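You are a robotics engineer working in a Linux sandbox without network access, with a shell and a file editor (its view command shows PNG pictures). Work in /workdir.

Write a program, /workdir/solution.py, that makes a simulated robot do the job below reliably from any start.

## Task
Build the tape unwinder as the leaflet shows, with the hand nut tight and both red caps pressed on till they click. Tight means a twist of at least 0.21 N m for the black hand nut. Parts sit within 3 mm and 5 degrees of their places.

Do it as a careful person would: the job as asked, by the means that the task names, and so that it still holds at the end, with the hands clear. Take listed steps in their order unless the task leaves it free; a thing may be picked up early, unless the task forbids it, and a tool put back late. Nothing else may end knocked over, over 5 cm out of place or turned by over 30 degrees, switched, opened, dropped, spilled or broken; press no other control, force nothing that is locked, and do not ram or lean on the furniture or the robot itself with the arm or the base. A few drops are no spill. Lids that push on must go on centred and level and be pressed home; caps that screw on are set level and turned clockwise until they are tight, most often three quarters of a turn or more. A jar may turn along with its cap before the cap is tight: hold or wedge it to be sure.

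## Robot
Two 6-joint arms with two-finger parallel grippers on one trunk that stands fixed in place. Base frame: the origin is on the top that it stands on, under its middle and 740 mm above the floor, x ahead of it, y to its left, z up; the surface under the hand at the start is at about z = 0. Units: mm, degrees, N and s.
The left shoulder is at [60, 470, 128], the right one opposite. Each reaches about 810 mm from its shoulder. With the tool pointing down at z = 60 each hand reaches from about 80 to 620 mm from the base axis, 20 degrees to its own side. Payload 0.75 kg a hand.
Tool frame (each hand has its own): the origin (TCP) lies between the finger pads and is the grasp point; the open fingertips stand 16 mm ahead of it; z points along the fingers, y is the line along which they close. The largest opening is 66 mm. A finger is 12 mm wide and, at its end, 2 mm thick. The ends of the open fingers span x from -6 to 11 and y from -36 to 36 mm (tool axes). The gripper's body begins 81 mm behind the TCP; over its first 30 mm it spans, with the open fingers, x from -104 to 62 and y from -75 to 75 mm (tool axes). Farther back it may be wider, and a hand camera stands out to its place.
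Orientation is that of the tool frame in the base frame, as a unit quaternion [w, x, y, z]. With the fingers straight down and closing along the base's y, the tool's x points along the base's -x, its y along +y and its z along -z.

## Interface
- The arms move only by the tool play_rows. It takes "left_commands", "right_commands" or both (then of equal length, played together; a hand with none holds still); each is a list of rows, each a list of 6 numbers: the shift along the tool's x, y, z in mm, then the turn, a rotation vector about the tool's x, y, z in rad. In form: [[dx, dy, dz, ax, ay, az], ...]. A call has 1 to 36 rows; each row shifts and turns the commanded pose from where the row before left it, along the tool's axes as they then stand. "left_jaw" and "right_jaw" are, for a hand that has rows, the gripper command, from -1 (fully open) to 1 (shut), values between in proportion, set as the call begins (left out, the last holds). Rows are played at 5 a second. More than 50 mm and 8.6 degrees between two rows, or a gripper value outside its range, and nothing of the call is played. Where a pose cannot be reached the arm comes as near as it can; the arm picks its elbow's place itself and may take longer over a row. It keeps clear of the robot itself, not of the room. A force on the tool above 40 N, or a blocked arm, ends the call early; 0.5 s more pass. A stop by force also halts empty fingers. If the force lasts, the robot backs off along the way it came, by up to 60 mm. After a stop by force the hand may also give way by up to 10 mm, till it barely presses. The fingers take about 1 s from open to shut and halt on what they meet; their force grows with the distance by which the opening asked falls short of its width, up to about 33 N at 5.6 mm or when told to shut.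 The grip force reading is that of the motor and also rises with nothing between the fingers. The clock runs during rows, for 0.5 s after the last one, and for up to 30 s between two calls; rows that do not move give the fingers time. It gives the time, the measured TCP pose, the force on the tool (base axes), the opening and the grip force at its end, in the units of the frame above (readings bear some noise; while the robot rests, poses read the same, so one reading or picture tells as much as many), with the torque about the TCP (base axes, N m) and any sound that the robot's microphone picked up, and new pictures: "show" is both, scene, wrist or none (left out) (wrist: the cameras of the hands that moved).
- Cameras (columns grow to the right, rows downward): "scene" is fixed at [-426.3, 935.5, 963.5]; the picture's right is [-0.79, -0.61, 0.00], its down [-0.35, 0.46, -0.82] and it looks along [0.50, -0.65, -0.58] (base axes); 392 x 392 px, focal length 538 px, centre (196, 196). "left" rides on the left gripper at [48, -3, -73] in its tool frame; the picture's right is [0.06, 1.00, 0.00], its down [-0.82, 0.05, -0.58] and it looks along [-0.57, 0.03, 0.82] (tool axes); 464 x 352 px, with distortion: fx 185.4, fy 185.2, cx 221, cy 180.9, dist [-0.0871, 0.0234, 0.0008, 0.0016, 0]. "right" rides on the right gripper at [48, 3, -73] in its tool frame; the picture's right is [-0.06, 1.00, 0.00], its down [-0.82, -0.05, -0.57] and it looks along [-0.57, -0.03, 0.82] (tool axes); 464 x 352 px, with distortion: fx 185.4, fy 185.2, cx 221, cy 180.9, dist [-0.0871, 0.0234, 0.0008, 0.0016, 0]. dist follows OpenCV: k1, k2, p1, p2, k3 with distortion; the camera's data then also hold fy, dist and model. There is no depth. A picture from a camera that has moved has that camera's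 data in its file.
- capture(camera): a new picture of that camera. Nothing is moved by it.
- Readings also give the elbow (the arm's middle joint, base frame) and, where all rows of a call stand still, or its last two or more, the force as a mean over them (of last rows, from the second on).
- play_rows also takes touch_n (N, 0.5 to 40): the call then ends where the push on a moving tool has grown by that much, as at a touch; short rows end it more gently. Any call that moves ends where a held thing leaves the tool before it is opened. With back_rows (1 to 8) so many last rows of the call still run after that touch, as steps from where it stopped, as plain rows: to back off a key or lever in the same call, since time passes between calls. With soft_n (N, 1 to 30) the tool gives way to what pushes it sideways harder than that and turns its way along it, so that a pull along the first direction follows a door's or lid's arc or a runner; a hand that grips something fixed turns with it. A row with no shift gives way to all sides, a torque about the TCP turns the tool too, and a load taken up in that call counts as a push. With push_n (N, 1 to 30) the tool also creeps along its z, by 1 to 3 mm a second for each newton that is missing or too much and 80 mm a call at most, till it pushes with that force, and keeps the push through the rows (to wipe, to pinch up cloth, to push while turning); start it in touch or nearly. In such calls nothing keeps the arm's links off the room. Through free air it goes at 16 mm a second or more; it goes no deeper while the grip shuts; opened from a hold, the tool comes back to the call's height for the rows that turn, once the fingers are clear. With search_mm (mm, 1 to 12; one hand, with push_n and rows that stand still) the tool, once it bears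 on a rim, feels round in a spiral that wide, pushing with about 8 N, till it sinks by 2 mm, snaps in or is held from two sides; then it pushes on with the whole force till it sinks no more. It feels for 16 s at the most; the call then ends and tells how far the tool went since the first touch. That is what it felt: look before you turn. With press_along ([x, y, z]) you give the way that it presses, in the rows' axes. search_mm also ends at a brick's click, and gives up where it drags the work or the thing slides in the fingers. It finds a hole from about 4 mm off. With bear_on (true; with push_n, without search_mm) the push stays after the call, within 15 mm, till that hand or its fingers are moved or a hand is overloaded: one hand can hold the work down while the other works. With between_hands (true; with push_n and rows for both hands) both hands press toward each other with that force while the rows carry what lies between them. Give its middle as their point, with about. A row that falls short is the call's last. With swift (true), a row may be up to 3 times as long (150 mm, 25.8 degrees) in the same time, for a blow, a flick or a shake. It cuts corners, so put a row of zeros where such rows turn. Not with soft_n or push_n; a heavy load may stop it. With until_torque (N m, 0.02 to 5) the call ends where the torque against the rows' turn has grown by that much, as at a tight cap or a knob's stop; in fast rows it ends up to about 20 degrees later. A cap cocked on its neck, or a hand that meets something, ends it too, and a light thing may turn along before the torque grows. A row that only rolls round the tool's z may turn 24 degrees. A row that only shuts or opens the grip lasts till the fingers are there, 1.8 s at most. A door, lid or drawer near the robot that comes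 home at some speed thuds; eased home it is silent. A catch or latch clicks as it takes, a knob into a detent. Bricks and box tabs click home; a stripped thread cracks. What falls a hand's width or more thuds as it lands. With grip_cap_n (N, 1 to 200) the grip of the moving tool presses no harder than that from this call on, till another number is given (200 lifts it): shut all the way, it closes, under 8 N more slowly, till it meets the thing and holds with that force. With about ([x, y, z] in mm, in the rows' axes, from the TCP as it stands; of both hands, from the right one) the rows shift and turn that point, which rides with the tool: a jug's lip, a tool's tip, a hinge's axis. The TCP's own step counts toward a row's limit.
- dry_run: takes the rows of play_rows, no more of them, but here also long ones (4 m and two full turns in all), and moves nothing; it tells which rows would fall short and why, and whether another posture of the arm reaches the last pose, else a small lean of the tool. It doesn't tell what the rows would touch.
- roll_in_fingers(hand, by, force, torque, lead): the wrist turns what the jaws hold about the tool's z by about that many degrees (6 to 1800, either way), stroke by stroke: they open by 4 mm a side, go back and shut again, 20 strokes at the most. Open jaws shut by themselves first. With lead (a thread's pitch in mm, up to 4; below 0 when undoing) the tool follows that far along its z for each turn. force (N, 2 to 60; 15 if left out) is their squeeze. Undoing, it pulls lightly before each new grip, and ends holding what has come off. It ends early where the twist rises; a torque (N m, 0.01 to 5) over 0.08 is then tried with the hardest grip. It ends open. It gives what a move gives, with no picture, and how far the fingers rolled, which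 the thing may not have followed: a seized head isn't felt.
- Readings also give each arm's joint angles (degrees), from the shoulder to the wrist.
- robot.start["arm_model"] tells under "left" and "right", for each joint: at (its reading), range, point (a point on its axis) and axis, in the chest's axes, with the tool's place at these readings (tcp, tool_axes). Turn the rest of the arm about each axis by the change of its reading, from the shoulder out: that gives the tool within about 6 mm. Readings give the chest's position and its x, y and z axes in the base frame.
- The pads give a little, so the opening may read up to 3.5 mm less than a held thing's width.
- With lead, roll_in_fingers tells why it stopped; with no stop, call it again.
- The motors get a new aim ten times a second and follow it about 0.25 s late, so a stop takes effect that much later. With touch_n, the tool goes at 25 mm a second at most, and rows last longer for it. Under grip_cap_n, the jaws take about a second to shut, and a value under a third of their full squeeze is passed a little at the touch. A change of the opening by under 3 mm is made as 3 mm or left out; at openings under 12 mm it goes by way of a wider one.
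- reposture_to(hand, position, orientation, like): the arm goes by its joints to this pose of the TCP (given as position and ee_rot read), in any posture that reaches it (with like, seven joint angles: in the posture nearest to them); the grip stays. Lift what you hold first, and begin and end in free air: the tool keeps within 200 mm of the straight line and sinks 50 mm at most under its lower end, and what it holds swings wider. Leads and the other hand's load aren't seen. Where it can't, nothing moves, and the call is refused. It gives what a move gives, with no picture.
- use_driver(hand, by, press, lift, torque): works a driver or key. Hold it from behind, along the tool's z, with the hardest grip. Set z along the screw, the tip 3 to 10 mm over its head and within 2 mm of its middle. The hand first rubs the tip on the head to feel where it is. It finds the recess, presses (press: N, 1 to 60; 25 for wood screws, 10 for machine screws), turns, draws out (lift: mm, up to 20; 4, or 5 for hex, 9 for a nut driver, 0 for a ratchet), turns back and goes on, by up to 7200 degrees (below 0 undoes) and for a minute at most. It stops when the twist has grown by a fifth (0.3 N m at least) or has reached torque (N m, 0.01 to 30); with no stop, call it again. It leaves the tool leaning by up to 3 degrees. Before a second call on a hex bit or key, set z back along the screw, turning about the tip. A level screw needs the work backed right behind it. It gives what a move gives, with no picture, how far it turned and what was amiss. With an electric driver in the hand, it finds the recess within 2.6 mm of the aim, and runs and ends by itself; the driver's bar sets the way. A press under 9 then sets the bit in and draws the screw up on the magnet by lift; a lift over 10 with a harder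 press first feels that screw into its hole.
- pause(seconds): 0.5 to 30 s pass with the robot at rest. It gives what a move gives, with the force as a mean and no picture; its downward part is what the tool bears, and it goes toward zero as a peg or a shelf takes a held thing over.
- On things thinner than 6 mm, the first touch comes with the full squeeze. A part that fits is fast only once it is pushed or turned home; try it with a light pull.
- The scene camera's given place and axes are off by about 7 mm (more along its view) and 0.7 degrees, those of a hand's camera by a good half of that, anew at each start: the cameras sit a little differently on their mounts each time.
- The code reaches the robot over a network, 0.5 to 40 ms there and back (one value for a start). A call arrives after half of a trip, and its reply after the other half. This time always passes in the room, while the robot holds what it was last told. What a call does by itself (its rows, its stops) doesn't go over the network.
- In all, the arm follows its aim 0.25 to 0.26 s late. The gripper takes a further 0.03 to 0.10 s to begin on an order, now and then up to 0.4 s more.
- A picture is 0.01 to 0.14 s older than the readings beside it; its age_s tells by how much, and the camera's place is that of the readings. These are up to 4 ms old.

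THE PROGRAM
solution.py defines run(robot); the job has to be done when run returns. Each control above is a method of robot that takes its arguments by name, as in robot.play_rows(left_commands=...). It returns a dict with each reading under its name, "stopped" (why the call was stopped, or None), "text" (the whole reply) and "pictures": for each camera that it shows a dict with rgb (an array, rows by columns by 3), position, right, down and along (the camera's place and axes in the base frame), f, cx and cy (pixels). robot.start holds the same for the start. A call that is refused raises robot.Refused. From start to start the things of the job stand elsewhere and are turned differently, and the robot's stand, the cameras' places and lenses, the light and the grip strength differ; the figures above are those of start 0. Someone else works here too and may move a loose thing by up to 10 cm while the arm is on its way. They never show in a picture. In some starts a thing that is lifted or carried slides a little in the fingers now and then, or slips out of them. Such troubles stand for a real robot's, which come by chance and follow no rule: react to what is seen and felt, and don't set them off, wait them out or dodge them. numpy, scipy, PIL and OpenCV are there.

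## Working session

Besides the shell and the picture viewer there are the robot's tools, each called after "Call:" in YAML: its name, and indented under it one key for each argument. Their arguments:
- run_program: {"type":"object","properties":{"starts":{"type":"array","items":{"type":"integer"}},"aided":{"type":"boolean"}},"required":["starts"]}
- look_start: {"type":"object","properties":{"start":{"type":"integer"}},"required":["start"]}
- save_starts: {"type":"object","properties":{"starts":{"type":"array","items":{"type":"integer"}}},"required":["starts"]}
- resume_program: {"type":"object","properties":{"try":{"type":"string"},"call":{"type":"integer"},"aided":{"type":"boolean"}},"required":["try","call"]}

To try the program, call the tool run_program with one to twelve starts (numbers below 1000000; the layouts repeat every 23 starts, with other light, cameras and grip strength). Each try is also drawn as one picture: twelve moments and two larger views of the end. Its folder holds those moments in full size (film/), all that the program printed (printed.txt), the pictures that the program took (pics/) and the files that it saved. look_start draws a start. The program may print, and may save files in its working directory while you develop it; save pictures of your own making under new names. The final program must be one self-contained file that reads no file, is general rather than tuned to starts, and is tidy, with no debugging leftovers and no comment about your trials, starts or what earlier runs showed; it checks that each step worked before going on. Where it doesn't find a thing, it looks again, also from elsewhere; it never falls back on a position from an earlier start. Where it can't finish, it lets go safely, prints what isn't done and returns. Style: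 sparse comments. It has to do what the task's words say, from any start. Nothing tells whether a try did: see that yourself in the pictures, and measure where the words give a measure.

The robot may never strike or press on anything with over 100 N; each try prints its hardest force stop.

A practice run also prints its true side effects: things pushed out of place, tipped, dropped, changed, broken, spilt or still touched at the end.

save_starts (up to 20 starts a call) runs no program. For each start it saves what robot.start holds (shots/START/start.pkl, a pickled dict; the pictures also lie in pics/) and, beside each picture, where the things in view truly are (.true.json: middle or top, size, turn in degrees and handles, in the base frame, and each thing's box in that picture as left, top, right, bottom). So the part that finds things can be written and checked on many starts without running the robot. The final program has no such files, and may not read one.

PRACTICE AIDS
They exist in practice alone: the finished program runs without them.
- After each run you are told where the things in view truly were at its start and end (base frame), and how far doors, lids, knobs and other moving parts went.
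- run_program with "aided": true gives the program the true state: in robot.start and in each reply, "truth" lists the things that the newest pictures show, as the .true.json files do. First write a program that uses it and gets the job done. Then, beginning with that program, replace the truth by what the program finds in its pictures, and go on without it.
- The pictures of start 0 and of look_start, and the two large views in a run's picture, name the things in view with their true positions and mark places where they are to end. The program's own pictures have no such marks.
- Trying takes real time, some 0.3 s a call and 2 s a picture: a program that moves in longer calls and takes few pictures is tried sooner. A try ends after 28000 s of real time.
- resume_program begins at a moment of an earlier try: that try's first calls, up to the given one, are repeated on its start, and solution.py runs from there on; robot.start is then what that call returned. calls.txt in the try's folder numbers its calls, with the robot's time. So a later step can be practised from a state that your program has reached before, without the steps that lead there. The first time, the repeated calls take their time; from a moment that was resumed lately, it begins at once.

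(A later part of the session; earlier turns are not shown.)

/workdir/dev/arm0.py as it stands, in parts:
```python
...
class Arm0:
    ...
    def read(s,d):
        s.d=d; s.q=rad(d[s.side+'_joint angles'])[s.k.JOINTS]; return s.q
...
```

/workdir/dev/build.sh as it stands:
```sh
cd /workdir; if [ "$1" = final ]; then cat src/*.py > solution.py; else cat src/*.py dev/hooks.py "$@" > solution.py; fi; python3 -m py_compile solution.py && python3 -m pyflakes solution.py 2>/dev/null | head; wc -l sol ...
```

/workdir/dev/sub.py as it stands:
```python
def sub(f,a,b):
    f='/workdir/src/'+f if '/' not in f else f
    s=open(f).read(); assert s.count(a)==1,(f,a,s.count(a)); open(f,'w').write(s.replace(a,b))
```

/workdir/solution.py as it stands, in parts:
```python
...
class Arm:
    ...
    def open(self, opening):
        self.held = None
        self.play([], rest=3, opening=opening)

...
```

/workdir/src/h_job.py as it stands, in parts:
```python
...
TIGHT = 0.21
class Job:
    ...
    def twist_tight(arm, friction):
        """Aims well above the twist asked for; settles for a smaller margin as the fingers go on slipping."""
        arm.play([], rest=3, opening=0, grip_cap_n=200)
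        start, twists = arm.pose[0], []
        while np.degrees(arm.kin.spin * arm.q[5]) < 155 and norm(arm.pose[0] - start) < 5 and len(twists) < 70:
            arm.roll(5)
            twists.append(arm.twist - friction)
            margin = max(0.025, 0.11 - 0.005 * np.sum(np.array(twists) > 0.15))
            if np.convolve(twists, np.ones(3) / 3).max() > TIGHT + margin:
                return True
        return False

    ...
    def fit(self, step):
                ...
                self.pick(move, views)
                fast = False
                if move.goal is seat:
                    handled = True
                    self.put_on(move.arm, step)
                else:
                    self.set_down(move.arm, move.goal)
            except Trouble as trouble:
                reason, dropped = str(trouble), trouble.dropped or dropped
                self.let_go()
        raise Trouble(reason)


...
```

```bash
cd /workdir; cat > /tmp/p.py <<'E'
exec(open('/workdir/dev/sub.py').read())
sub('h_job.py','''            if np.convolve(twists, np.ones(3) / 3).max() > TIGHT + margin:
                return True
''','''            twist = np.convolve(twists, np.ones(3) / 3).max()
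            if twist > TIGHT + margin:
                print(f"The hand nut is tight at {twist:.2f} N m.")
                return True
''')
sub('h_job.py','''                reason, dropped = str(trouble), trouble.dropped or dropped
''','''                reason, dropped = str(trouble), trouble.dropped or dropped
                print(f"Trying again: {reason}.")
''')
E
python3 /tmp/p.py; bash dev/build.sh final; diff solution.py dev/final_022.py; sed -n 1,330p solution.py
```

```text
1696 solution.py
1606,1608c1606
<             twist = np.convolve(twists, np.ones(3) / 3).max()
<             if twist > TIGHT + margin:
<                 print(f"The hand nut is tight at {twist:.2f} N m.")
---
>             if np.convolve(twists, np.ones(3) / 3).max() > TIGHT + margin:
1681d1678
<                 print(f"Trying again: {reason}.")
"""Builds the tape unwinder: cork ring, blue flange, film roll, black flange, spacer, hand nut,
two guide rollers and two caps. All positions come from the hand cameras."""
import copy
import itertools
from contextlib import suppress
from dataclasses import dataclass, replace
from functools import cached_property, partial

import cv2
import numpy as np
from scipy.linalg import eigvalsh
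from scipy.spatial import cKDTree
from scipy.spatial.transform import Rotation

UP = np.array([0.0, 0.0, 1.0])
TOOL_DOWN = np.diag([-1.0, 1.0, -1.0])
rad = np.radians


class Trouble(Exception):
    """A step did not work out; `dropped` is a part as it was when it left the fingers."""

    def __init__(self, reason, dropped=None):
        super().__init__(reason)
        self.dropped = dropped


def norm(v):
    return np.linalg.norm(v, axis=-1)


def unit(v):
    return v / np.maximum(norm(v), 1e-12)[..., None]


def turn(vector):
    return Rotation.from_rotvec(vector).as_matrix()


def turn_vector(matrix):
    return Rotation.from_matrix(matrix).as_rotvec()


def rot_x(a):
    c, s = np.cos(a), np.sin(a)
    return np.array([[1, 0, 0], [0, c, -s], [0, s, c]])


def rot_y(a):
    c, s = np.cos(a), np.sin(a)
    return np.array([[c, 0, s], [0, 1, 0], [-s, 0, c]])


def rot_z(a):
    c, s = np.cos(a), np.sin(a)
    return np.array([[c, -s, 0], [s, c, 0], [0, 0, 1]])


def heading(v):
    return np.arctan2(v[1], v[0])


def angle_between(a, b):
    return np.degrees(np.arccos(np.clip(np.dot(a, b), -1, 1)))


def frame_along(axis):
    """The least turn that takes z to the axis."""
    side = np.cross(UP, axis)
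    if norm(side) < 1e-9:
        return np.eye(3) if axis[2] > 0 else TOOL_DOWN.copy()
    return turn(unit(side) * np.arctan2(norm(side), axis[2]))


def lattice(step, *reaches):
    """All points of a grid that reaches so far to both sides along each axis."""
    return step * np.array(list(itertools.product(*(range(-round(r / step), round(r / step) + 1) for r in reaches))))


def tool_frame(yaw, pitch=0.0, roll=0.0):
    """Fingers down, then pitched up toward the heading `yaw`."""
    return rot_z(yaw) @ rot_y(-pitch) @ rot_x(roll) @ TOOL_DOWN


class Kinematics:
    """A six-joint arm with a spherical wrist, measured out from the robot's own arm model."""
    JOINTS = [0, 1, 3, 4, 5, 6]

    def __init__(self, start, side):
        model = start["arm_model"][side]
        points = np.array(model["point"])
        self.limits = rad(model["range"])[self.JOINTS]
        self.wrist_bend = self.limits[4, 1] - rad(6)
        self.spin = np.sign(model["axis"][0][2])
        self.shoulder, self.stand = points[1] + [0, 0, round(start["chest position"][2])], np.eye(3)
        upper = points[3] - points[1]
        self.upper = norm(upper)
        self.fore = norm(points[5] - points[3])
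        self.hand = norm(model["tcp"] - points[5])
        self.crank = np.arctan2(np.dot(upper, np.cross(model["axis"][1], UP)), upper[2]) - rad(model["at"][1])

    def chain(self, q):
        """Tool position and axes, then a point on each joint and its axis."""
        waist = self.stand @ rot_z(self.spin * q[0])
        elbow = self.shoulder + waist @ rot_y(q[1] + self.crank)[:, 2] * self.upper
        fore = waist @ rot_y(q[1] + q[2])
        wrist = elbow + fore[:, 2] * self.fore
        rolled = fore @ rot_z(self.spin * q[3])
        tool = rolled @ rot_y(q[4]) @ rot_z(self.spin * q[5])
        points = np.array([self.shoulder, self.shoulder, elbow, wrist, wrist, wrist])
        axes = np.array([self.spin * waist[:, 2], waist[:, 1], waist[:, 1], self.spin * fore[:, 2], rolled[:, 1],
                         self.spin * tool[:, 2]])
        return wrist + tool[:, 2] * self.hand, tool, points, axes

    def pose(self, q):
        return self.chain(q)[:2]

    def jacobian(self, q, at=None):
        p, _, points, axes = self.chain(q)
        return np.vstack([np.cross(axes, (p if at is None else at) - points).T, axes.T])

    def place_wrist(self, wrist):
        """The first three joints for this wrist position, or None."""
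        w = (wrist - self.shoulder) @ self.stand
        c = (w @ w - self.upper ** 2 - self.fore ** 2) / (2 * self.upper * self.fore)
        if abs(c) >= 1:
            return None
        bend = np.arccos(c)
        lean = np.arctan2(norm(w[:2]), w[2]) - np.arctan2(self.fore * np.sin(bend), self.upper + self.fore * c)
        return np.array([self.spin * heading(w), lean - self.crank, bend + self.crank])

    def solve(self, p, R):
        q = self.place_wrist(p - R[:, 2] * self.hand)
        if q is None:
            return None
        m = (self.stand @ rot_z(self.spin * q[0]) @ rot_y(q[1] + q[2])).T @ R
        return np.r_[q, self.spin * heading(m[:, 2]), np.arccos(np.clip(m[2, 2], -1, 1)),
                     self.spin * np.arctan2(m[2, 1], -m[2, 0])]

    def leeway(self, q):
        """By how many degrees the joints stay off their ends and off postures in which the arm steers badly."""
        if q is None:
            return -np.inf
        return np.degrees(min(*(q - self.limits[:, 0]), *(self.limits[:, 1] - q), (q[2] - self.crank - rad(15)) / 2,
                              q[4] - rad(8), rad(105) - abs(q[3])))

    def sweep(self, q0, q1, count):
        """Joint angles on the way, with the wrist going round the shoulder and the tool keeping its slope."""
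        ends = []
        for q in (q0, q1):
            w = self.chain(q)[2][3] - self.shoulder
            ends.append(np.array([norm(w[:2]), heading(w), w[2], q[3], q[1] + q[2] + q[4], q[5]]))
        path = []
        for t in np.arange(1, count + 1) / count:
            r, a, z, roll, slope, spin = ends[0] + (ends[1] - ends[0]) * t
            q = self.place_wrist(self.shoulder + [r * np.cos(a), r * np.sin(a), z])
            path.append(np.r_[q, roll, min(slope - q[1] - q[2], max(q0[4], q1[4], self.wrist_bend)), spin])
        return path


class Lens:
    def __init__(self, picture):
        self.focal = np.array([picture["f"], picture.get("fy", picture["f"])])
        self.centre = np.array([picture["cx"], picture["cy"]]) - 0.5
        self.dist = np.array(picture.get("dist", np.zeros(5)), float)

    def project(self, points):
        depth = np.maximum(points[..., 2], 1e-3)
        x, y = np.clip(points[..., 0] / depth, -2, 2), np.clip(points[..., 1] / depth, -2, 2)
        k1, k2, p1, p2, k3 = self.dist
        r = x * x + y * y
        gain = 1 + r * (k1 + r * (k2 + r * k3))
        bent = np.stack([x * gain + 2 * p1 * x * y + p2 * (r + 2 * x * x),
                         y * gain + 2 * p2 * x * y + p1 * (r + 2 * y * y)], -1)
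        return bent * self.focal + self.centre

    def rays(self, pixels):
        pixels = np.asarray(pixels, float)
        rays = np.ones(pixels.shape[:-1] + (3,))
        rays[..., :2] = (pixels - self.centre) / self.focal
        for _ in range(10):
            rays[..., :2] += (pixels - self.project(rays)) / self.focal
        return unit(rays)


def sample(image, pixels, mode=cv2.INTER_LINEAR):
    flat = pixels.reshape(-1, 2).astype(np.float32)
    padded = np.zeros((len(flat) // 256 + 1, 256, 2), np.float32)
    padded.reshape(-1, 2)[:len(flat)] = flat
    values = cv2.remap(image, padded, None, mode, borderMode=cv2.BORDER_REPLICATE)
    return values.reshape(-1, *image.shape[2:])[:len(flat)].reshape(pixels.shape[:-1] + image.shape[2:])


class View:
    """A picture with the camera's place (p) and axes (R); `clear` marks what the fingers leave free."""

    def __init__(self, rgb, lens, p=None, R=None):
        self.rgb, self.lens, self.p, self.R = rgb, lens, p, R
        self.image = cv2.GaussianBlur(rgb.astype(np.float32), (0, 0), 0.6)
        self.clear = np.pad(np.ones((rgb.shape[0] - 8, rgb.shape[1] - 8), np.uint8), 4)

    @cached_property
    def ridges(self):
        """For eight directions of the normal, from 0 to 255: how clearly an edge runs through each pixel."""
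        right, down = (cv2.Sobel(self.image, -1, *order) / 8 for order in ((1, 0), (0, 1)))
        angles = np.float32(np.arange(8) * np.pi / 8)
        slopes = [norm(right * np.cos(a) + down * np.sin(a)) ** 2 for a in angles]
        peaks = cv2.dilate(slopes[0] + slopes[4], np.ones((3, 3)))
        maps = [slopes[i] / (peaks + 3 * slopes[i - 4] + 6 ** 2) for i in range(8)]
        return np.uint8([255 * cv2.GaussianBlur(ridge ** 2, (0, 0), 0.7) for ridge in maps])

    def project(self, points):
        return self.lens.project((points - self.p) @ self.R)

    def sees(self, points):
        return sample(self.clear, self.project(points), cv2.INTER_NEAREST) > 0

    def outline(self, points, tangents):
        """Pixels, their normals, and how each point's shift moves its pixel."""
        pixels = self.project(points + np.vstack([np.zeros(3), np.eye(3) * 0.01])[:, None])
        slope = (pixels[1:] - pixels[0]) * 100
        along = unit(np.einsum("knc,nk->nc", slope, tangents))
        return pixels[0], np.c_[along[:, 1], -along[:, 0]], slope

    def votes(self, points, tangents, shifts):
        """For each shift of an outline, how many of its points come to lie on edges."""
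        pixels, normals, slope = self.outline(points, tangents)
        rows, columns = self.clear.shape
        x, y = (np.clip(shifts @ slope[..., i] + pixels[:, i] + 0.5, 0, size - 1).astype(int)
                for i, size in enumerate((columns, rows)))
        direction = np.round(heading(normals.T) * 8 / np.pi).astype(int) % 8
        return self.ridges.take((direction * rows + y) * columns + x).sum(1) / 255

    def edges(self, pixels, normals, reach):
        """The offset to the nearest strong edge along each normal, and its strength."""
        steps = np.arange(-np.ceil(reach * 2) - 2, np.ceil(reach * 2) + 3) * 0.5
        line = pixels[:, None] + normals[:, None] * steps[:, None]
        along = np.c_[-normals[:, 1], normals[:, 0]][:, None] * 0.7
        profile = sample(self.image, line + along, cv2.INTER_CUBIC) + sample(self.image, line - along, cv2.INTER_CUBIC)
        strength = norm(profile[:, 2:] - profile[:, :-2]) / 2
        before, here, after = strength[:, :-2], strength[:, 1:-1], strength[:, 2:]
        worth = np.sqrt(here) * (here >= before) * (here > after) * np.exp(-0.5 * (steps[2:-2] / (0.7 * reach)) ** 2)
        at = np.arange(len(pixels)), worth.argmax(1)
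        bend = np.minimum(before[at] - 2 * here[at] + after[at], -1e-6)
        offset = steps[2:-2][at[1]] + 0.25 * np.clip((before[at] - after[at]) / bend, -1, 1)
        return offset, here[at] * (worth[at] > 0)

    def equations(self, points, tangents, pivot, reach):
        """Normal equations for the shift and turn about `pivot` that bring an outline onto its edges."""
        if len(points) < 4:
            return np.zeros((6, 6)), np.zeros(6)
        pixels, normals, slope = self.outline(points, tangents)
        offset, strength = self.edges(pixels, normals, reach)
        weight = strength ** 2 / (strength ** 2 + 8 ** 2) / (1 + (offset / (0.3 * reach)) ** 2) ** 2 / 0.5 ** 2
        slope = np.einsum("knc,nc->nk", slope, normals)
        jacobian = np.c_[slope, np.cross(points - pivot, slope)]
        return jacobian.T @ (jacobian * weight[:, None]), jacobian.T @ (offset * weight)

    def agreement(self, points, tangents):
        """From 0 to 1 for each point of an outline: whether an edge peaks there and runs along it."""
        if len(points) < 4:
            return np.zeros(0)
        pixels, normals, _ = self.outline(points, tangents)
        offset, strength = self.edges(pixels, normals, 1.5)
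        along = np.c_[-normals[:, 1], normals[:, 0]]
        pixels = pixels + normals * offset[:, None]
        lengthwise = norm(sample(self.image, pixels + along / 2) - sample(self.image, pixels - along / 2))
        return strength ** 2 / (strength ** 2 + 8 * lengthwise ** 2 + 6 ** 2) * np.exp(-0.5 * (offset / 0.8) ** 2)


def segment(a, b, spacing):
    count = max(2, int(norm(b - a) / spacing))
    return a + (b - a) * ((np.arange(count) + 0.5) / count)[:, None], np.tile(unit(b - a), (count, 1))


def join(pieces):
    return tuple(np.concatenate(column) for column in zip(*pieces))


# The outline of a finger as the hand camera sees it: far edge, tip, near edge (tool axes, y from the pad).
FINGER = np.array([[-16.15, 4.07, -24.0], [-1.55, 0.0, 16.3], [8.1, 0.46, 17.96], [15.43, 18.2, -20.0]])
FINGER_KNUCKLE = np.array([18.6, 25.9, -36.5])


def finger_outline(width):
    pieces = []
    for side in (1, -1):
        corners = (FINGER + [0, width / 2, 0]) * [1, side, 1]
        for a, b in zip(corners, corners[1:]):
            pieces.append(segment(a + unit(b - a) * 1.2, b - unit(b - a) * 1.2, 1.0))
    return join(pieces)


def camera_axes(picture):
    return Rotation.from_matrix(np.array([picture["right"], picture["down"], picture["along"]]).T).as_matrix()


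class Sight:
    """Where a hand and its camera truly are over the bench, given what the motors read."""

    def __init__(self, start, side):
        self.side, self.kin, self.stated_kin = side, Kinematics(start, side), Kinematics(start, side)
        picture = start["pictures"][side]
        self.lens = Lens(picture)
        rows, columns = picture["rgb"].shape[:2]
        self.pixel_rays = self.lens.rays(np.stack(np.meshgrid(np.arange(columns), np.arange(rows)), -1))
        self.offsets = np.zeros(6)
        self.stated_mount = self.mount_in(start)
        self.mount = self.stated_mount

    def read_joints(self, reply):
        return rad(reply[self.side + "_joint angles"])[Kinematics.JOINTS]

    def finer_joints(self, reply, p, R):
        """Stated poses have more digits than the joint readings."""
        joints, finer = self.read_joints(reply), self.stated_kin.solve(np.asarray(p), R)
        return finer if finer is not None and np.abs(finer - joints).max() < rad(1) else joints

    def mount_in(self, reply):
        p, R = self.stated_kin.pose(self.read_joints(reply))
        picture = reply["pictures"][self.side]
        return (picture["position"] - p) @ R, R.T @ camera_axes(picture)

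    def average_mount(self, replies):
        mounts = [self.mount_in(reply) for reply in replies]
        self.stated_mount = (np.mean([p for p, _ in mounts], 0),
                             Rotation.from_matrix([R for _, R in mounts]).mean().as_matrix())
        self.mount = self.stated_mount

    def view(self, reply):
```

Call:
run_program:
  starts: [155,156,157,158,159,160,161,162,163,164]
  aided: false

```text
start 155: the program ran to its end; ended at 1341 s after 510 calls; force stops 0; side effects: none; picture: runs/024_start155/film.png
truly, at the start (base frame, mm): unwinder base middle [269.0, -54.0, 55.0], turned -93.0 degrees; cork brake ring middle [152.0, 333.0, 6.0], turned -97.0 degrees; blue flange middle [324.0, 177.0, 22.0], turned 61.0 degrees; film roll middle [384.0, 365.0, 23.0], turned 11.0 degrees; black flange middle [424.0, -429.0, 21.0], turned 70.0 degrees; spacer collar middle [183.0, 111.0, 6.0], turned 48.0 degrees; guide roller middle [285.0, -294.0, 24.0], turned -141.0 degrees; guide roller middle [450.0, 30.0, 16.0], turned 135.0 degrees; black hand nut middle [455.0, -92.0, 9.0], turned -22.0 degrees; post cap middle [210.0, -587.0, 8.0], turned 23.0 degrees; post cap middle [256.0, -433.0, 16.0], turned -94.0 degrees; roller kit board middle [331.0, -369.0, 4.0], turned -94.0 degrees; anti-static t-shirt middle [602.0, 373.0, 44.0], its own corners (two of the hem, then the upper outer ends) [[508.0, 364.0, 4.0], [613.0, 392.0, 2.0], [521.0, 243.0, 12.0], [532.0, 432.0, 1.0]], the middle of its top edge [712.0, 340.0, 5.0], 12% lying open; flange kit board middle [351.0, 259.0, 4.0], turned -89.0 degrees; leaflet middle [605.0, -78.0, 133.0], turned -91.0 degrees
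truly, at the end (base frame, mm): unwinder base middle [269.0, -54.0, 55.0], turned -93.0 degrees; blue flange middle [270.0, -13.0, 41.0], turned 46.0 degrees; film roll middle [270.0, -14.0, 47.0], turned -33.0 degrees; black flange middle [270.0, -14.0, 69.0], turned 131.0 degrees; guide roller middle [297.0, -130.0, 32.0], turned -126.0 degrees; guide roller middle [233.0, -127.0, 32.0], turned 135.0 degrees; black hand nut middle [271.0, -14.0, 103.0], turned -125.0 degrees; post cap middle [233.0, -127.0, 57.0], turned -171.0 degrees; post cap middle [297.0, -130.0, 57.0], turned -49.0 degrees; roller kit board middle [331.0, -369.0, 4.0], turned -94.0 degrees; flange kit board middle [351.0, 259.0, 4.0], turned -89.0 degrees; anti-static t-shirt middle [602.0, 373.0, 44.0], its own corners (two of the hem, then the upper outer ends) [[508.0, 364.0, 4.0], [613.0, 392.0, 2.0], [521.0, 243.0, 12.0], [532.0, 432.0, 1.0]], the middle of its top edge [712.0, 340.0, 5.0], 12% lying open
The hand nut is tight at 0.30 N m.

start 156: the program ran to its end; ended at 1272 s after 490 calls; force stops 0; side effects: none; picture: runs/024_start156/film.png
truly, at the start (base frame, mm): unwinder base middle [252.0, 44.0, 55.0], turned -115.0 degrees; cork brake ring middle [212.0, 396.0, 14.0], turned -171.0 degrees; blue flange middle [219.0, 266.0, 22.0], turned -152.0 degrees; film roll middle [363.0, 446.0, 23.0], turned 116.0 degrees; black flange middle [407.0, -289.0, 21.0], turned 9.0 degrees; spacer collar middle [373.0, 269.0, 14.0], turned 60.0 degrees; guide roller middle [404.0, -98.0, 16.0], turned 86.0 degrees; guide roller middle [284.0, -107.0, 13.0], turned 178.0 degrees; black hand nut middle [421.0, -50.0, 9.0], turned 3.0 degrees; post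 cap middle [272.0, -493.0, 8.0], turned -107.0 degrees; post cap middle [269.0, -349.0, 16.0], turned -89.0 degrees; leaflet middle [599.0, 70.0, 133.0], turned -89.0 degrees; roller kit board middle [338.0, -278.0, 4.0], turned -89.0 degrees; flange kit board middle [324.0, 339.0, 4.0], turned -89.0 degrees
truly, at the end (base frame, mm): unwinder base middle [252.0, 44.0, 55.0], turned -115.0 degrees; blue flange middle [269.0, 81.0, 41.0], turned -154.0 degrees; film roll middle [269.0, 80.0, 47.0], turned 60.0 degrees; black flange middle [269.0, 80.0, 69.0], turned 54.0 degrees; spacer collar middle [268.0, 81.0, 88.0], turned 32.0 degrees; guide roller middle [191.0, -10.0, 32.0], turned 116.0 degrees; guide roller middle [250.0, -37.0, 32.0], turned 86.0 degrees; black hand nut middle [269.0, 80.0, 103.0], turned 3.0 degrees; post cap middle [192.0, -10.0, 57.0], turned -32.0 degrees; post cap middle [250.0, -37.0, 57.0], turned -43.0 degrees; flange kit board middle [324.0, 339.0, 4.0], turned -89.0 degrees; roller kit board middle [338.0, -278.0, 4.0], turned -89.0 degrees; anti-static t-shirt middle [602.0, 472.0, 44.0], its own corners (two of the hem, then the upper outer ends) [[508.0, 464.0, 4.0], [613.0, 492.0, 2.0], [521.0, 343.0, 12.0], [532.0, 532.0, 1.0]], the middle of its top edge [712.0, 440.0, 5.0], 12% lying open
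The hand nut is tight at 0.30 N m.

start 157: the program ran to its end; ended at 1138 s after 443 calls; force stops 0; side effects: none; picture: runs/024_start157/film.png
truly, at the start (base frame, mm): unwinder base middle [294.0, 58.0, 55.0], turned -82.0 degrees; cork brake ring middle [236.0, 482.0, 14.0], turned 101.0 degrees; blue flange middle [213.0, 274.0, 22.0], turned 86.0 degrees; film roll middle [364.0, 518.0, 23.0], turned 154.0 degrees; black flange middle [458.0, -289.0, 20.0], turned 40.0 degrees; spacer collar middle [420.0, 358.0, 14.0], turned 97.0 degrees; guide roller middle [296.0, -164.0, 24.0], turned -158.0 degrees; guide roller middle [372.0, -184.0, 24.0], turned -76.0 degrees; black hand nut middle [121.0, -39.0, 9.0], turned -62.0 degrees; post cap middle [333.0, -364.0, 16.0], turned 180.0 degrees; post cap middle [270.0, -379.0, 16.0], turned -73.0 degrees; roller kit board middle [316.0, -291.0, 4.0], turned -73.0 degrees; leaflet middle [603.0, 39.0, 133.0], turned -89.0 degrees; flange kit board middle [315.0, 364.0, 4.0], turned -81.0 degrees
truly, at the end (base frame, mm): unwinder base middle [294.0, 58.0, 55.0], turned -82.0 degrees; blue flange middle [288.0, 97.0, 41.0], turned 71.0 degrees; film roll middle [289.0, 97.0, 47.0], turned 15.0 degrees; black flange middle [288.0, 97.0, 69.0], turned 96.0 degrees; spacer collar middle [288.0, 97.0, 88.0], turned 50.0 degrees; guide roller middle [336.0, -11.0, 32.0], turned -143.0 degrees; guide roller middle [273.0, -21.0, 32.0], turned -61.0 degrees; black hand nut middle [288.0, 97.0, 103.0], turned -123.0 degrees; post cap middle [336.0, -12.0, 57.0], turned -137.0 degrees; post cap middle [273.0, -21.0, 57.0], turned -28.0 degrees; flange kit board middle [315.0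, 364.0, 4.0], turned -81.0 degrees; roller kit board middle [316.0, -291.0, 4.0], turned -73.0 degrees; anti-static t-shirt middle [602.0, 472.0, 44.0], its own corners (two of the hem, then the upper outer ends) [[508.0, 464.0, 4.0], [613.0, 492.0, 2.0], [521.0, 343.0, 12.0], [532.0, 532.0, 1.0]], the middle of its top edge [712.0, 440.0, 5.0], 12% lying open
The hand nut is tight at 0.33 N m.

start 158: the program ran to its end; ended at 1196 s after 463 calls; force stops 0; side effects: none; picture: runs/024_start158/film.png
truly, at the start (base frame, mm): unwinder base middle [310.0, 7.0, 55.0], turned -96.0 degrees; cork brake ring middle [229.0, 411.0, 14.0], turned 37.0 degrees; blue flange middle [213.0, 249.0, 22.0], turned -78.0 degrees; film roll middle [379.0, 486.0, 23.0], turned 80.0 degrees; black flange middle [448.0, -377.0, 21.0], turned 73.0 degrees; spacer collar middle [409.0, 344.0, 14.0], turned 102.0 degrees; guide roller middle [268.0, -162.0, 24.0], turned -114.0 degrees; guide roller middle [171.0, -147.0, 13.0], turned 42.0 degrees; black hand nut middle [345.0, -208.0, 17.0], turned -8.0 degrees; post cap middle [211.0, -316.0, 16.0], turned 73.0 degrees; post cap middle [256.0, -369.0, 16.0], turned -87.0 degrees; roller kit board middle [322.0, -295.0, 4.0], turned -87.0 degrees; flange kit board middle [345.0, 356.0, 4.0], turned -92.0 degrees; anti-static t-shirt middle [602.0, 472.0, 44.0], its own corners (two of the hem, then the upper outer ends) [[508.0, 464.0, 4.0], [613.0, 492.0, 2.0], [521.0, 343.0, 12.0], [532.0, 532.0, 1.0]], the middle of its top edge [712.0, 440.0, 5.0], 12% lying open
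truly, at the end (base frame, mm): unwinder base middle [310.0, 7.0, 55.0], turned -95.0 degrees; blue flange middle [314.0, 47.0, 41.0], turned -92.0 degrees; film roll middle [313.0, 47.0, 47.0], turned 49.0 degrees; black flange middle [313.0, 47.0, 69.0], turned 119.0 degrees; spacer collar middle [314.0, 46.0, 88.0], turned 57.0 degrees; guide roller middle [334.0, -71.0, 32.0], turned -115.0 degrees; guide roller middle [271.0, -64.0, 32.0], turned -34.0 degrees; black hand nut middle [314.0, 47.0, 103.0], turned -9.0 degrees; post cap middle [335.0, -71.0, 57.0], turned 64.0 degrees; post cap middle [271.0, -65.0, 57.0], turned -42.0 degrees; flange kit board middle [345.0, 356.0, 4.0], turned -92.0 degrees; roller kit board middle [322.0, -295.0, 4.0], turned -87.0 degrees; anti-static t-shirt middle [602.0, 472.0, 44.0], its own corners (two of the hem, then the upper outer ends) [[508.0, 464.0, 4.0], [613.0, 492.0, 2.0], [521.0, 343.0, 12.0], [532.0, 532.0, 1.0]], the middle of its top edge [712.0, 440.0, 5.0], 12% lying open
The hand nut is tight at 0.32 N m.
Trying again: the red cap has been moved.

start 159: the program ran to its end; ended at 1212 s after 467 calls; force stops 0; side effects: none; picture: runs/024_start159/film.png
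truly, at the start (base frame, mm): unwinder base middle [303.0, -86.0, 55.0], turned -87.0 degrees; cork brake ring middle [453.0, -13.0, 6.0], turned 2.0 degrees; blue flange middle [213.0, 349.0, 22.0], turned 7.0 degrees; film roll middle [180.0, 169.0, 20.0], turned -143.0 degrees; black flange middle [434.0, -455.0, 21.0], turned -79.0 degrees; spacer collar middle [355.0, 198.0, 14.0], turned 74.0 degrees; guide roller middle [187.0, -320.0, 13.0], turned -86.0 degrees; guide roller middle [154.0, -135.0, 16.0], turned -100.0 degrees; black hand nut middle [153.0, -243.0, 9.0], turned 103.0 degrees; post cap middle [467.0, -307.0, 16.0], turned 7.0 degrees; post cap middle [281.0, -489.0, 16.0], turned -90.0 degrees; roller kit board middle [351.0, -419.0, 4.0], turned -90.0 degrees; anti-static t-shirt middle [602.0, 373.0, 44.0], its own corners (two of the hem, then the upper outer ends) [[508.0, 364.0, 4.0], [613.0, 392.0, 2.0], [521.0, 243.0, 12.0], [532.0, 432.0, 1.0]], the middle of its top edge [712.0, 340.0, 5.0], 12% lying open; flange kit board middle [333.0, 271.0, 4.0], turned -86.0 degrees; leaflet middle [605.0, -100.0, 133.0], turned -88.0 degrees
truly, at the end (base frame, mm): unwinder base middle [303.0, -86.0, 55.0], turned -87.0 degrees; blue flange middle [301.0, -46.0, 41.0], turned 112.0 degrees; film roll middle [301.0, -45.0, 47.0], turned 85.0 degrees; black flange middle [301.0, -45.0, 69.0], turned -19.0 degrees; spacer collar middle [300.0, -46.0, 88.0], turned 43.0 degrees; guide roller middle [274.0, -162.0, 32.0], turned 38.0 degrees; guide roller middle [338.0, -159.0, 32.0], turned -115.0 degrees; black hand nut middle [301.0, -46.0, 103.0], turned 56.0 degrees; post cap middle [338.0, -159.0, 57.0], turned -36.0 degrees; post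 cap middle [274.0, -162.0, 57.0], turned -29.0 degrees; roller kit board middle [351.0, -419.0, 4.0], turned -90.0 degrees; flange kit board middle [333.0, 271.0, 4.0], turned -86.0 degrees; anti-static t-shirt middle [602.0, 373.0, 44.0], its own corners (two of the hem, then the upper outer ends) [[508.0, 364.0, 4.0], [613.0, 392.0, 2.0], [521.0, 243.0, 12.0], [532.0, 432.0, 1.0]], the middle of its top edge [712.0, 340.0, 5.0], 12% lying open
The hand nut is tight at 0.32 N m.

start 160: the program ran to its end; ended at 1137 s after 441 calls; force stops 0; side effects: none; picture: runs/024_start160/film.png
truly, at the start (base frame, mm): unwinder base middle [317.0, -6.0, 55.0], turned -87.0 degrees; cork brake ring middle [50.0, 233.0, 6.0], turned -172.0 degrees; blue flange middle [330.0, 230.0, 22.0], turned 104.0 degrees; film roll middle [397.0, 506.0, 20.0], turned -176.0 degrees; black flange middle [321.0, -457.0, 14.0], turned 106.0 degrees; spacer collar middle [430.0, -81.0, 6.0], turned 122.0 degrees; guide roller middle [304.0, -161.0, 24.0], turned -148.0 degrees; guide roller middle [380.0, -162.0, 24.0], turned -149.0 degrees; black hand nut middle [191.0, -192.0, 13.0], turned -74.0 degrees; post cap middle [571.0, -318.0, 8.0], turned 94.0 degrees; post cap middle [257.0, -348.0, 16.0], turned -91.0 degrees; roller kit board middle [328.0, -279.0, 4.0], turned -91.0 degrees; flange kit board middle [345.0, 340.0, 4.0], turned -90.0 degrees; anti-static t-shirt middle [602.0, 472.0, 44.0], its own corners (two of the hem, then the upper outer ends) [[508.0, 464.0, 4.0], [613.0, 492.0, 2.0], [521.0, 343.0, 12.0], [532.0, 532.0, 1.0]], the middle of its top edge [712.0, 440.0, 5.0], 12% lying open
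truly, at the end (base frame, mm): unwinder base middle [317.0, -6.0, 55.0], turned -87.0 degrees; blue flange middle [315.0, 34.0, 41.0], turned 88.0 degrees; film roll middle [315.0, 34.0, 47.0], turned 64.0 degrees; black flange middle [315.0, 35.0, 69.0], turned 169.0 degrees; spacer collar middle [315.0, 34.0, 88.0], turned 137.0 degrees; guide roller middle [289.0, -82.0, 32.0], turned -149.0 degrees; guide roller middle [353.0, -79.0, 32.0], turned -134.0 degrees; black hand nut middle [315.0, 34.0, 103.0], turned 167.0 degrees; post cap middle [289.0, -82.0, 57.0], turned 155.0 degrees; post cap middle [353.0, -79.0, 57.0], turned -60.0 degrees; flange kit board middle [345.0, 340.0, 4.0], turned -90.0 degrees; roller kit board middle [328.0, -279.0, 4.0], turned -91.0 degrees; anti-static t-shirt middle [602.0, 472.0, 44.0], its own corners (two of the hem, then the upper outer ends) [[508.0, 464.0, 4.0], [613.0, 492.0, 2.0], [521.0, 343.0, 12.0], [532.0, 532.0, 1.0]], the middle of its top edge [712.0, 440.0, 5.0], 12% lying open
The hand nut is tight at 0.30 N m.

start 161: the program ran to its end; ended at 1212 s after 467 calls; force stops 0; side effects: none; picture: runs/024_start161/film.png
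truly, at the start (base frame, mm): unwinder base middle [303.0, -33.0, 55.0], turned -91.0 degrees; cork brake ring middle [381.0, 412.0, 6.0], turned 128.0 degrees; blue flange middle [236.0, 400.0, 20.0], turned -143.0 degrees; film roll middle [411.0, 318.0, 23.0], turned -89.0 degrees; black flange middle [451.0, -424.0, 21.0], turned -16.0 degrees; spacer collar middle [410.0, -139.0, 6.0], turned 92.0 degrees; guide roller middle [212.0, -189.0, 16.0], turned -40.0 degrees; guide roller middle [284.0, -219.0, 20.0], turned 3.0 degrees; black hand nut middle [272.0, -307.0, 17.0], turned -179.0 degrees; post cap middle [220.0, -464.0, 16.0], turned -3.0 degrees; post cap middle [276.0, -451.0, 16.0], turned -77.0 degrees; roller kit board middle [329.0, -367.0, 4.0], turned -77.0 degrees; anti-static t-shirt middle [602.0, 372.0, 44.0], its own corners (two of the hem, then the upper outer ends) [[508.0, 364.0, 4.0], [613.0, 392.0, 2.0], [521.0, 243.0, 12.0], [532.0, 432.0, 1.0]], the middle of its top edge [712.0, 340.0, 5.0], 12% lying open; flange kit board middle [349.0, 247.0, 4.0], turned -89.0 degrees; leaflet middle [605.0, -94.0, 133.0], turned -90.0 degrees
truly, at the end (base frame, mm): unwinder base middle [303.0, -32.0, 55.0], turned -91.0 degrees; blue flange middle [304.0, 8.0, 41.0], turned 75.0 degrees; film roll middle [304.0, 8.0, 47.0], turned 136.0 degrees; black flange middle [304.0, 8.0, 69.0], turned 27.0 degrees; spacer collar middle [305.0, 8.0, 88.0], turned -179.0 degrees; guide roller middle [270.0, -107.0, 32.0], turned -41.0 degrees; guide roller middle [334.0, -108.0, 32.0], turned -41.0 degrees; black hand nut middle [304.0, 8.0, 103.0], turned 135.0 degrees; post cap middle [270.0, -107.0, 57.0], turned 56.0 degrees; post cap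 middle [334.0, -108.0, 57.0], turned -30.0 degrees; roller kit board middle [329.0, -367.0, 4.0], turned -77.0 degrees; flange kit board middle [349.0, 247.0, 4.0], turned -89.0 degrees; anti-static t-shirt middle [602.0, 372.0, 44.0], its own corners (two of the hem, then the upper outer ends) [[508.0, 364.0, 4.0], [613.0, 392.0, 2.0], [521.0, 243.0, 12.0], [532.0, 432.0, 1.0]], the middle of its top edge [712.0, 340.0, 5.0], 12% lying open
The hand nut is tight at 0.31 N m.

start 162: the program ran to its end; ended at 1139 s after 446 calls; force stops 0; side effects: none; picture: runs/024_start162/film.png
truly, at the start (base frame, mm): unwinder base middle [274.0, 73.0, 55.0], turned -96.0 degrees; cork brake ring middle [214.0, 519.0, 14.0], turned -151.0 degrees; blue flange middle [212.0, 312.0, 22.0], turned 71.0 degrees; film roll middle [368.0, 526.0, 23.0], turned 61.0 degrees; black flange middle [467.0, -324.0, 21.0], turned 39.0 degrees; spacer collar middle [397.0, 308.0, 14.0], turned -104.0 degrees; guide roller middle [390.0, 127.0, 16.0], turned 126.0 degrees; guide roller middle [290.0, -85.0, 24.0], turned 123.0 degrees; black hand nut middle [417.0, -27.0, 9.0], turned -8.0 degrees; post cap middle [179.0, -180.0, 8.0], turned 161.0 degrees; post cap middle [281.0, -292.0, 16.0], turned -89.0 degrees; roller kit board middle [350.0, -221.0, 4.0], turned -89.0 degrees; leaflet middle [606.0, 83.0, 133.0], turned -88.0 degrees; flange kit board middle [310.0, 422.0, 4.0], turned -89.0 degrees
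truly, at the end (base frame, mm): unwinder base middle [274.0, 73.0, 55.0], turned -96.0 degrees; blue flange middle [279.0, 112.0, 41.0], turned 56.0 degrees; film roll middle [279.0, 113.0, 47.0], turned -3.0 degrees; black flange middle [279.0, 112.0, 69.0], turned 83.0 degrees; guide roller middle [234.0, 2.0, 32.0], turned 111.0 degrees; guide roller middle [298.0, -5.0, 32.0], turned 122.0 degrees; black hand nut middle [279.0, 113.0, 103.0], turned -39.0 degrees; post cap middle [298.0, -5.0, 57.0], turned 145.0 degrees; post cap middle [234.0, 2.0, 57.0], turned -60.0 degrees; flange kit board middle [310.0, 422.0, 4.0], turned -89.0 degrees; anti-static t-shirt middle [602.0, 522.0, 44.0], its own corners (two of the hem, then the upper outer ends) [[508.0, 514.0, 4.0], [613.0, 542.0, 2.0], [521.0, 393.0, 12.0], [532.0, 582.0, 1.0]], the middle of its top edge [712.0, 490.0, 5.0], 12% lying open; roller kit board middle [350.0, -221.0, 4.0], turned -89.0 degrees
The hand nut is tight at 0.33 N m.

start 163: the program ran to its end; ended at 1183 s after 472 calls; force stops 0; side effects: none; picture: runs/024_start163/film.png
truly, at the start (base frame, mm): unwinder base middle [256.0, 3.0, 55.0], turned -87.0 degrees; cork brake ring middle [228.0, 384.0, 14.0], turned 7.0 degrees; blue flange middle [248.0, 229.0, 22.0], turned -12.0 degrees; film roll middle [360.0, 457.0, 22.0], turned -162.0 degrees; black flange middle [487.0, -394.0, 20.0], turned -40.0 degrees; spacer collar middle [366.0, 100.0, 6.0], turned 81.0 degrees; guide roller middle [375.0, -143.0, 24.0], turned -3.0 degrees; guide roller middle [447.0, -24.0, 16.0], turned -81.0 degrees; black hand nut middle [320.0, -186.0, 17.0], turned -165.0 degrees; post cap middle [270.0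, -458.0, 8.0], turned -138.0 degrees; post cap middle [282.0, -345.0, 16.0], turned -89.0 degrees; roller kit board middle [351.0, -275.0, 4.0], turned -89.0 degrees; leaflet middle [604.0, 11.0, 133.0], turned -88.0 degrees; flange kit board middle [323.0, 311.0, 4.0], turned -99.0 degrees
truly, at the end (base frame, mm): unwinder base middle [256.0, 3.0, 55.0], turned -87.0 degrees; blue flange middle [254.0, 43.0, 41.0], turned -28.0 degrees; film roll middle [253.0, 43.0, 47.0], turned 81.0 degrees; black flange middle [253.0, 43.0, 69.0], turned 37.0 degrees; spacer collar middle [253.0, 43.0, 88.0], turned 66.0 degrees; guide roller middle [228.0, -74.0, 32.0], turned -81.0 degrees; black hand nut middle [254.0, 43.0, 103.0], turned 165.0 degrees; post cap middle [229.0, -74.0, 57.0], turned -76.0 degrees; flange kit board middle [323.0, 311.0, 4.0], turned -99.0 degrees; roller kit board middle [351.0, -275.0, 4.0], turned -89.0 degrees; anti-static t-shirt middle [602.0, 472.0, 44.0], its own corners (two of the hem, then the upper outer ends) [[508.0, 464.0, 4.0], [613.0, 492.0, 2.0], [521.0, 343.0, 12.0], [532.0, 532.0, 1.0]], the middle of its top edge [712.0, 440.0, 5.0], 12% lying open
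The hand nut is tight at 0.31 N m.

start 164: the program ran to its end; ended at 1249 s after 499 calls; force stops 0; side effects: none; picture: runs/024_start164/film.png
truly, at the start (base frame, mm): unwinder base middle [261.0, -3.0, 55.0], turned -101.0 degrees; cork brake ring middle [239.0, 431.0, 14.0], turned 118.0 degrees; blue flange middle [235.0, 220.0, 22.0], turned 143.0 degrees; film roll middle [401.0, 418.0, 23.0], turned 88.0 degrees; black flange middle [347.0, -357.0, 21.0], turned 109.0 degrees; spacer collar middle [345.0, 149.0, 11.0], turned 104.0 degrees; guide roller middle [453.0, -70.0, 16.0], turned 135.0 degrees; guide roller middle [330.0, -171.0, 24.0], turned 2.0 degrees; black hand nut middle [238.0, -249.0, 17.0], turned -178.0 degrees; post cap middle [450.0, -351.0, 16.0], turned -163.0 degrees; post cap middle [253.0, -378.0, 16.0], turned -85.0 degrees; roller kit board middle [317.0, -302.0, 4.0], turned -85.0 degrees; anti-static t-shirt middle [602.0, 472.0, 44.0], its own corners (two of the hem, then the upper outer ends) [[508.0, 464.0, 4.0], [613.0, 492.0, 2.0], [521.0, 343.0, 12.0], [532.0, 532.0, 1.0]], the middle of its top edge [712.0, 440.0, 5.0], 12% lying open; flange kit board middle [315.0, 304.0, 4.0], turned -99.0 degrees
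truly, at the end (base frame, mm): unwinder base middle [261.0, -3.0, 55.0], turned -101.0 degrees; blue flange middle [268.0, 37.0, 41.0], turned 143.0 degrees; film roll middle [268.0, 36.0, 47.0], turned 28.0 degrees; black flange middle [268.0, 36.0, 69.0], turned 154.0 degrees; spacer collar middle [268.0, 37.0, 88.0], turned -55.0 degrees; guide roller middle [216.0, -71.0, 32.0], turned 105.0 degrees; guide roller middle [279.0, -82.0, 32.0], turned 17.0 degrees; black hand nut middle [269.0, 36.0, 103.0], turned 170.0 degrees; post cap middle [216.0, -71.0, 57.0], turned -120.0 degrees; post cap middle [279.0, -82.0, 57.0], turned -55.0 degrees; roller kit board middle [317.0, -302.0, 4.0], turned -85.0 degrees; flange kit board middle [315.0, 304.0, 4.0], turned -99.0 degrees; anti-static t-shirt middle [602.0, 472.0, 44.0], its own corners (two of the hem, then the upper outer ends) [[508.0, 464.0, 4.0], [613.0, 492.0, 2.0], [521.0, 343.0, 12.0], [532.0, 532.0, 1.0]], the middle of its top edge [712.0, 440.0, 5.0], 12% lying open
Trying again: a place is out of reach.
The hand nut is tight at 0.31 N m.
```

```bash
cd /workdir; cat dev/endsheet.py; python3 dev/endsheet.py '024_*'; for d in runs/024_*; do echo "$d: $(tr '\n' '|' < $d/printed.txt)"; done; cat src/*.py | cmp - solution.py && echo "solution.py is the clean build"; cp solution.py dev/final_024.py; ls runs/024_start163 runs/024_start163/film
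```

```text
import sys,glob,json,cv2,numpy as np
rows=[]
for r in sorted(glob.glob('/workdir/runs/'+sys.argv[1])):
    fs=sorted(glob.glob(r+'/pics/*.png')); ims=[]
    for f in fs[-2:]:
        im=cv2.imread(f)[::-1,::-1]; im=cv2.resize(np.ascontiguousarray(im[60:330,60:420]),None,fx=1.1,fy=1.1,interpolation=cv2.INTER_CUBIC)
        im=(255*(im/255.)**0.75).astype(np.uint8)
        cv2.putText(im,r.split('start')[-1],(5,20),0,0.7,(0,255,255),2); ims.append(im)
    rows+=ims
while len(rows)%4: rows.append(0*rows[0])
cv2.imwrite('/tmp/m.png',np.vstack([np.hstack(rows[i:i+4]) for i in range(0,len(rows),4)]))
runs/024_start155: The hand nut is tight at 0.30 N m.|
runs/024_start156: The hand nut is tight at 0.30 N m.|
runs/024_start157: The hand nut is tight at 0.33 N m.|
runs/024_start158: The hand nut is tight at 0.32 N m.|Trying again: the red cap has been moved.|
runs/024_start159: The hand nut is tight at 0.32 N m.|
runs/024_start160: The hand nut is tight at 0.30 N m.|
runs/024_start161: The hand nut is tight at 0.31 N m.|
runs/024_start162: The hand nut is tight at 0.33 N m.|
runs/024_start163: The hand nut is tight at 0.31 N m.|
runs/024_start164: Trying again: a place is out of reach.|The hand nut is tight at 0.31 N m.|
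solution.py is the clean build
runs/024_start163:
calls.txt
film
film.png
pics
printed.txt
solution.py

runs/024_start163/film:
00_0s.png
01_34s.png
02_63s.png
03_135s.png
04_201s.png
05_288s.png
06_368s.png
07_508s.png
08_702s.png
09_915s.png
10_1017s.png
11_1183s.png
```

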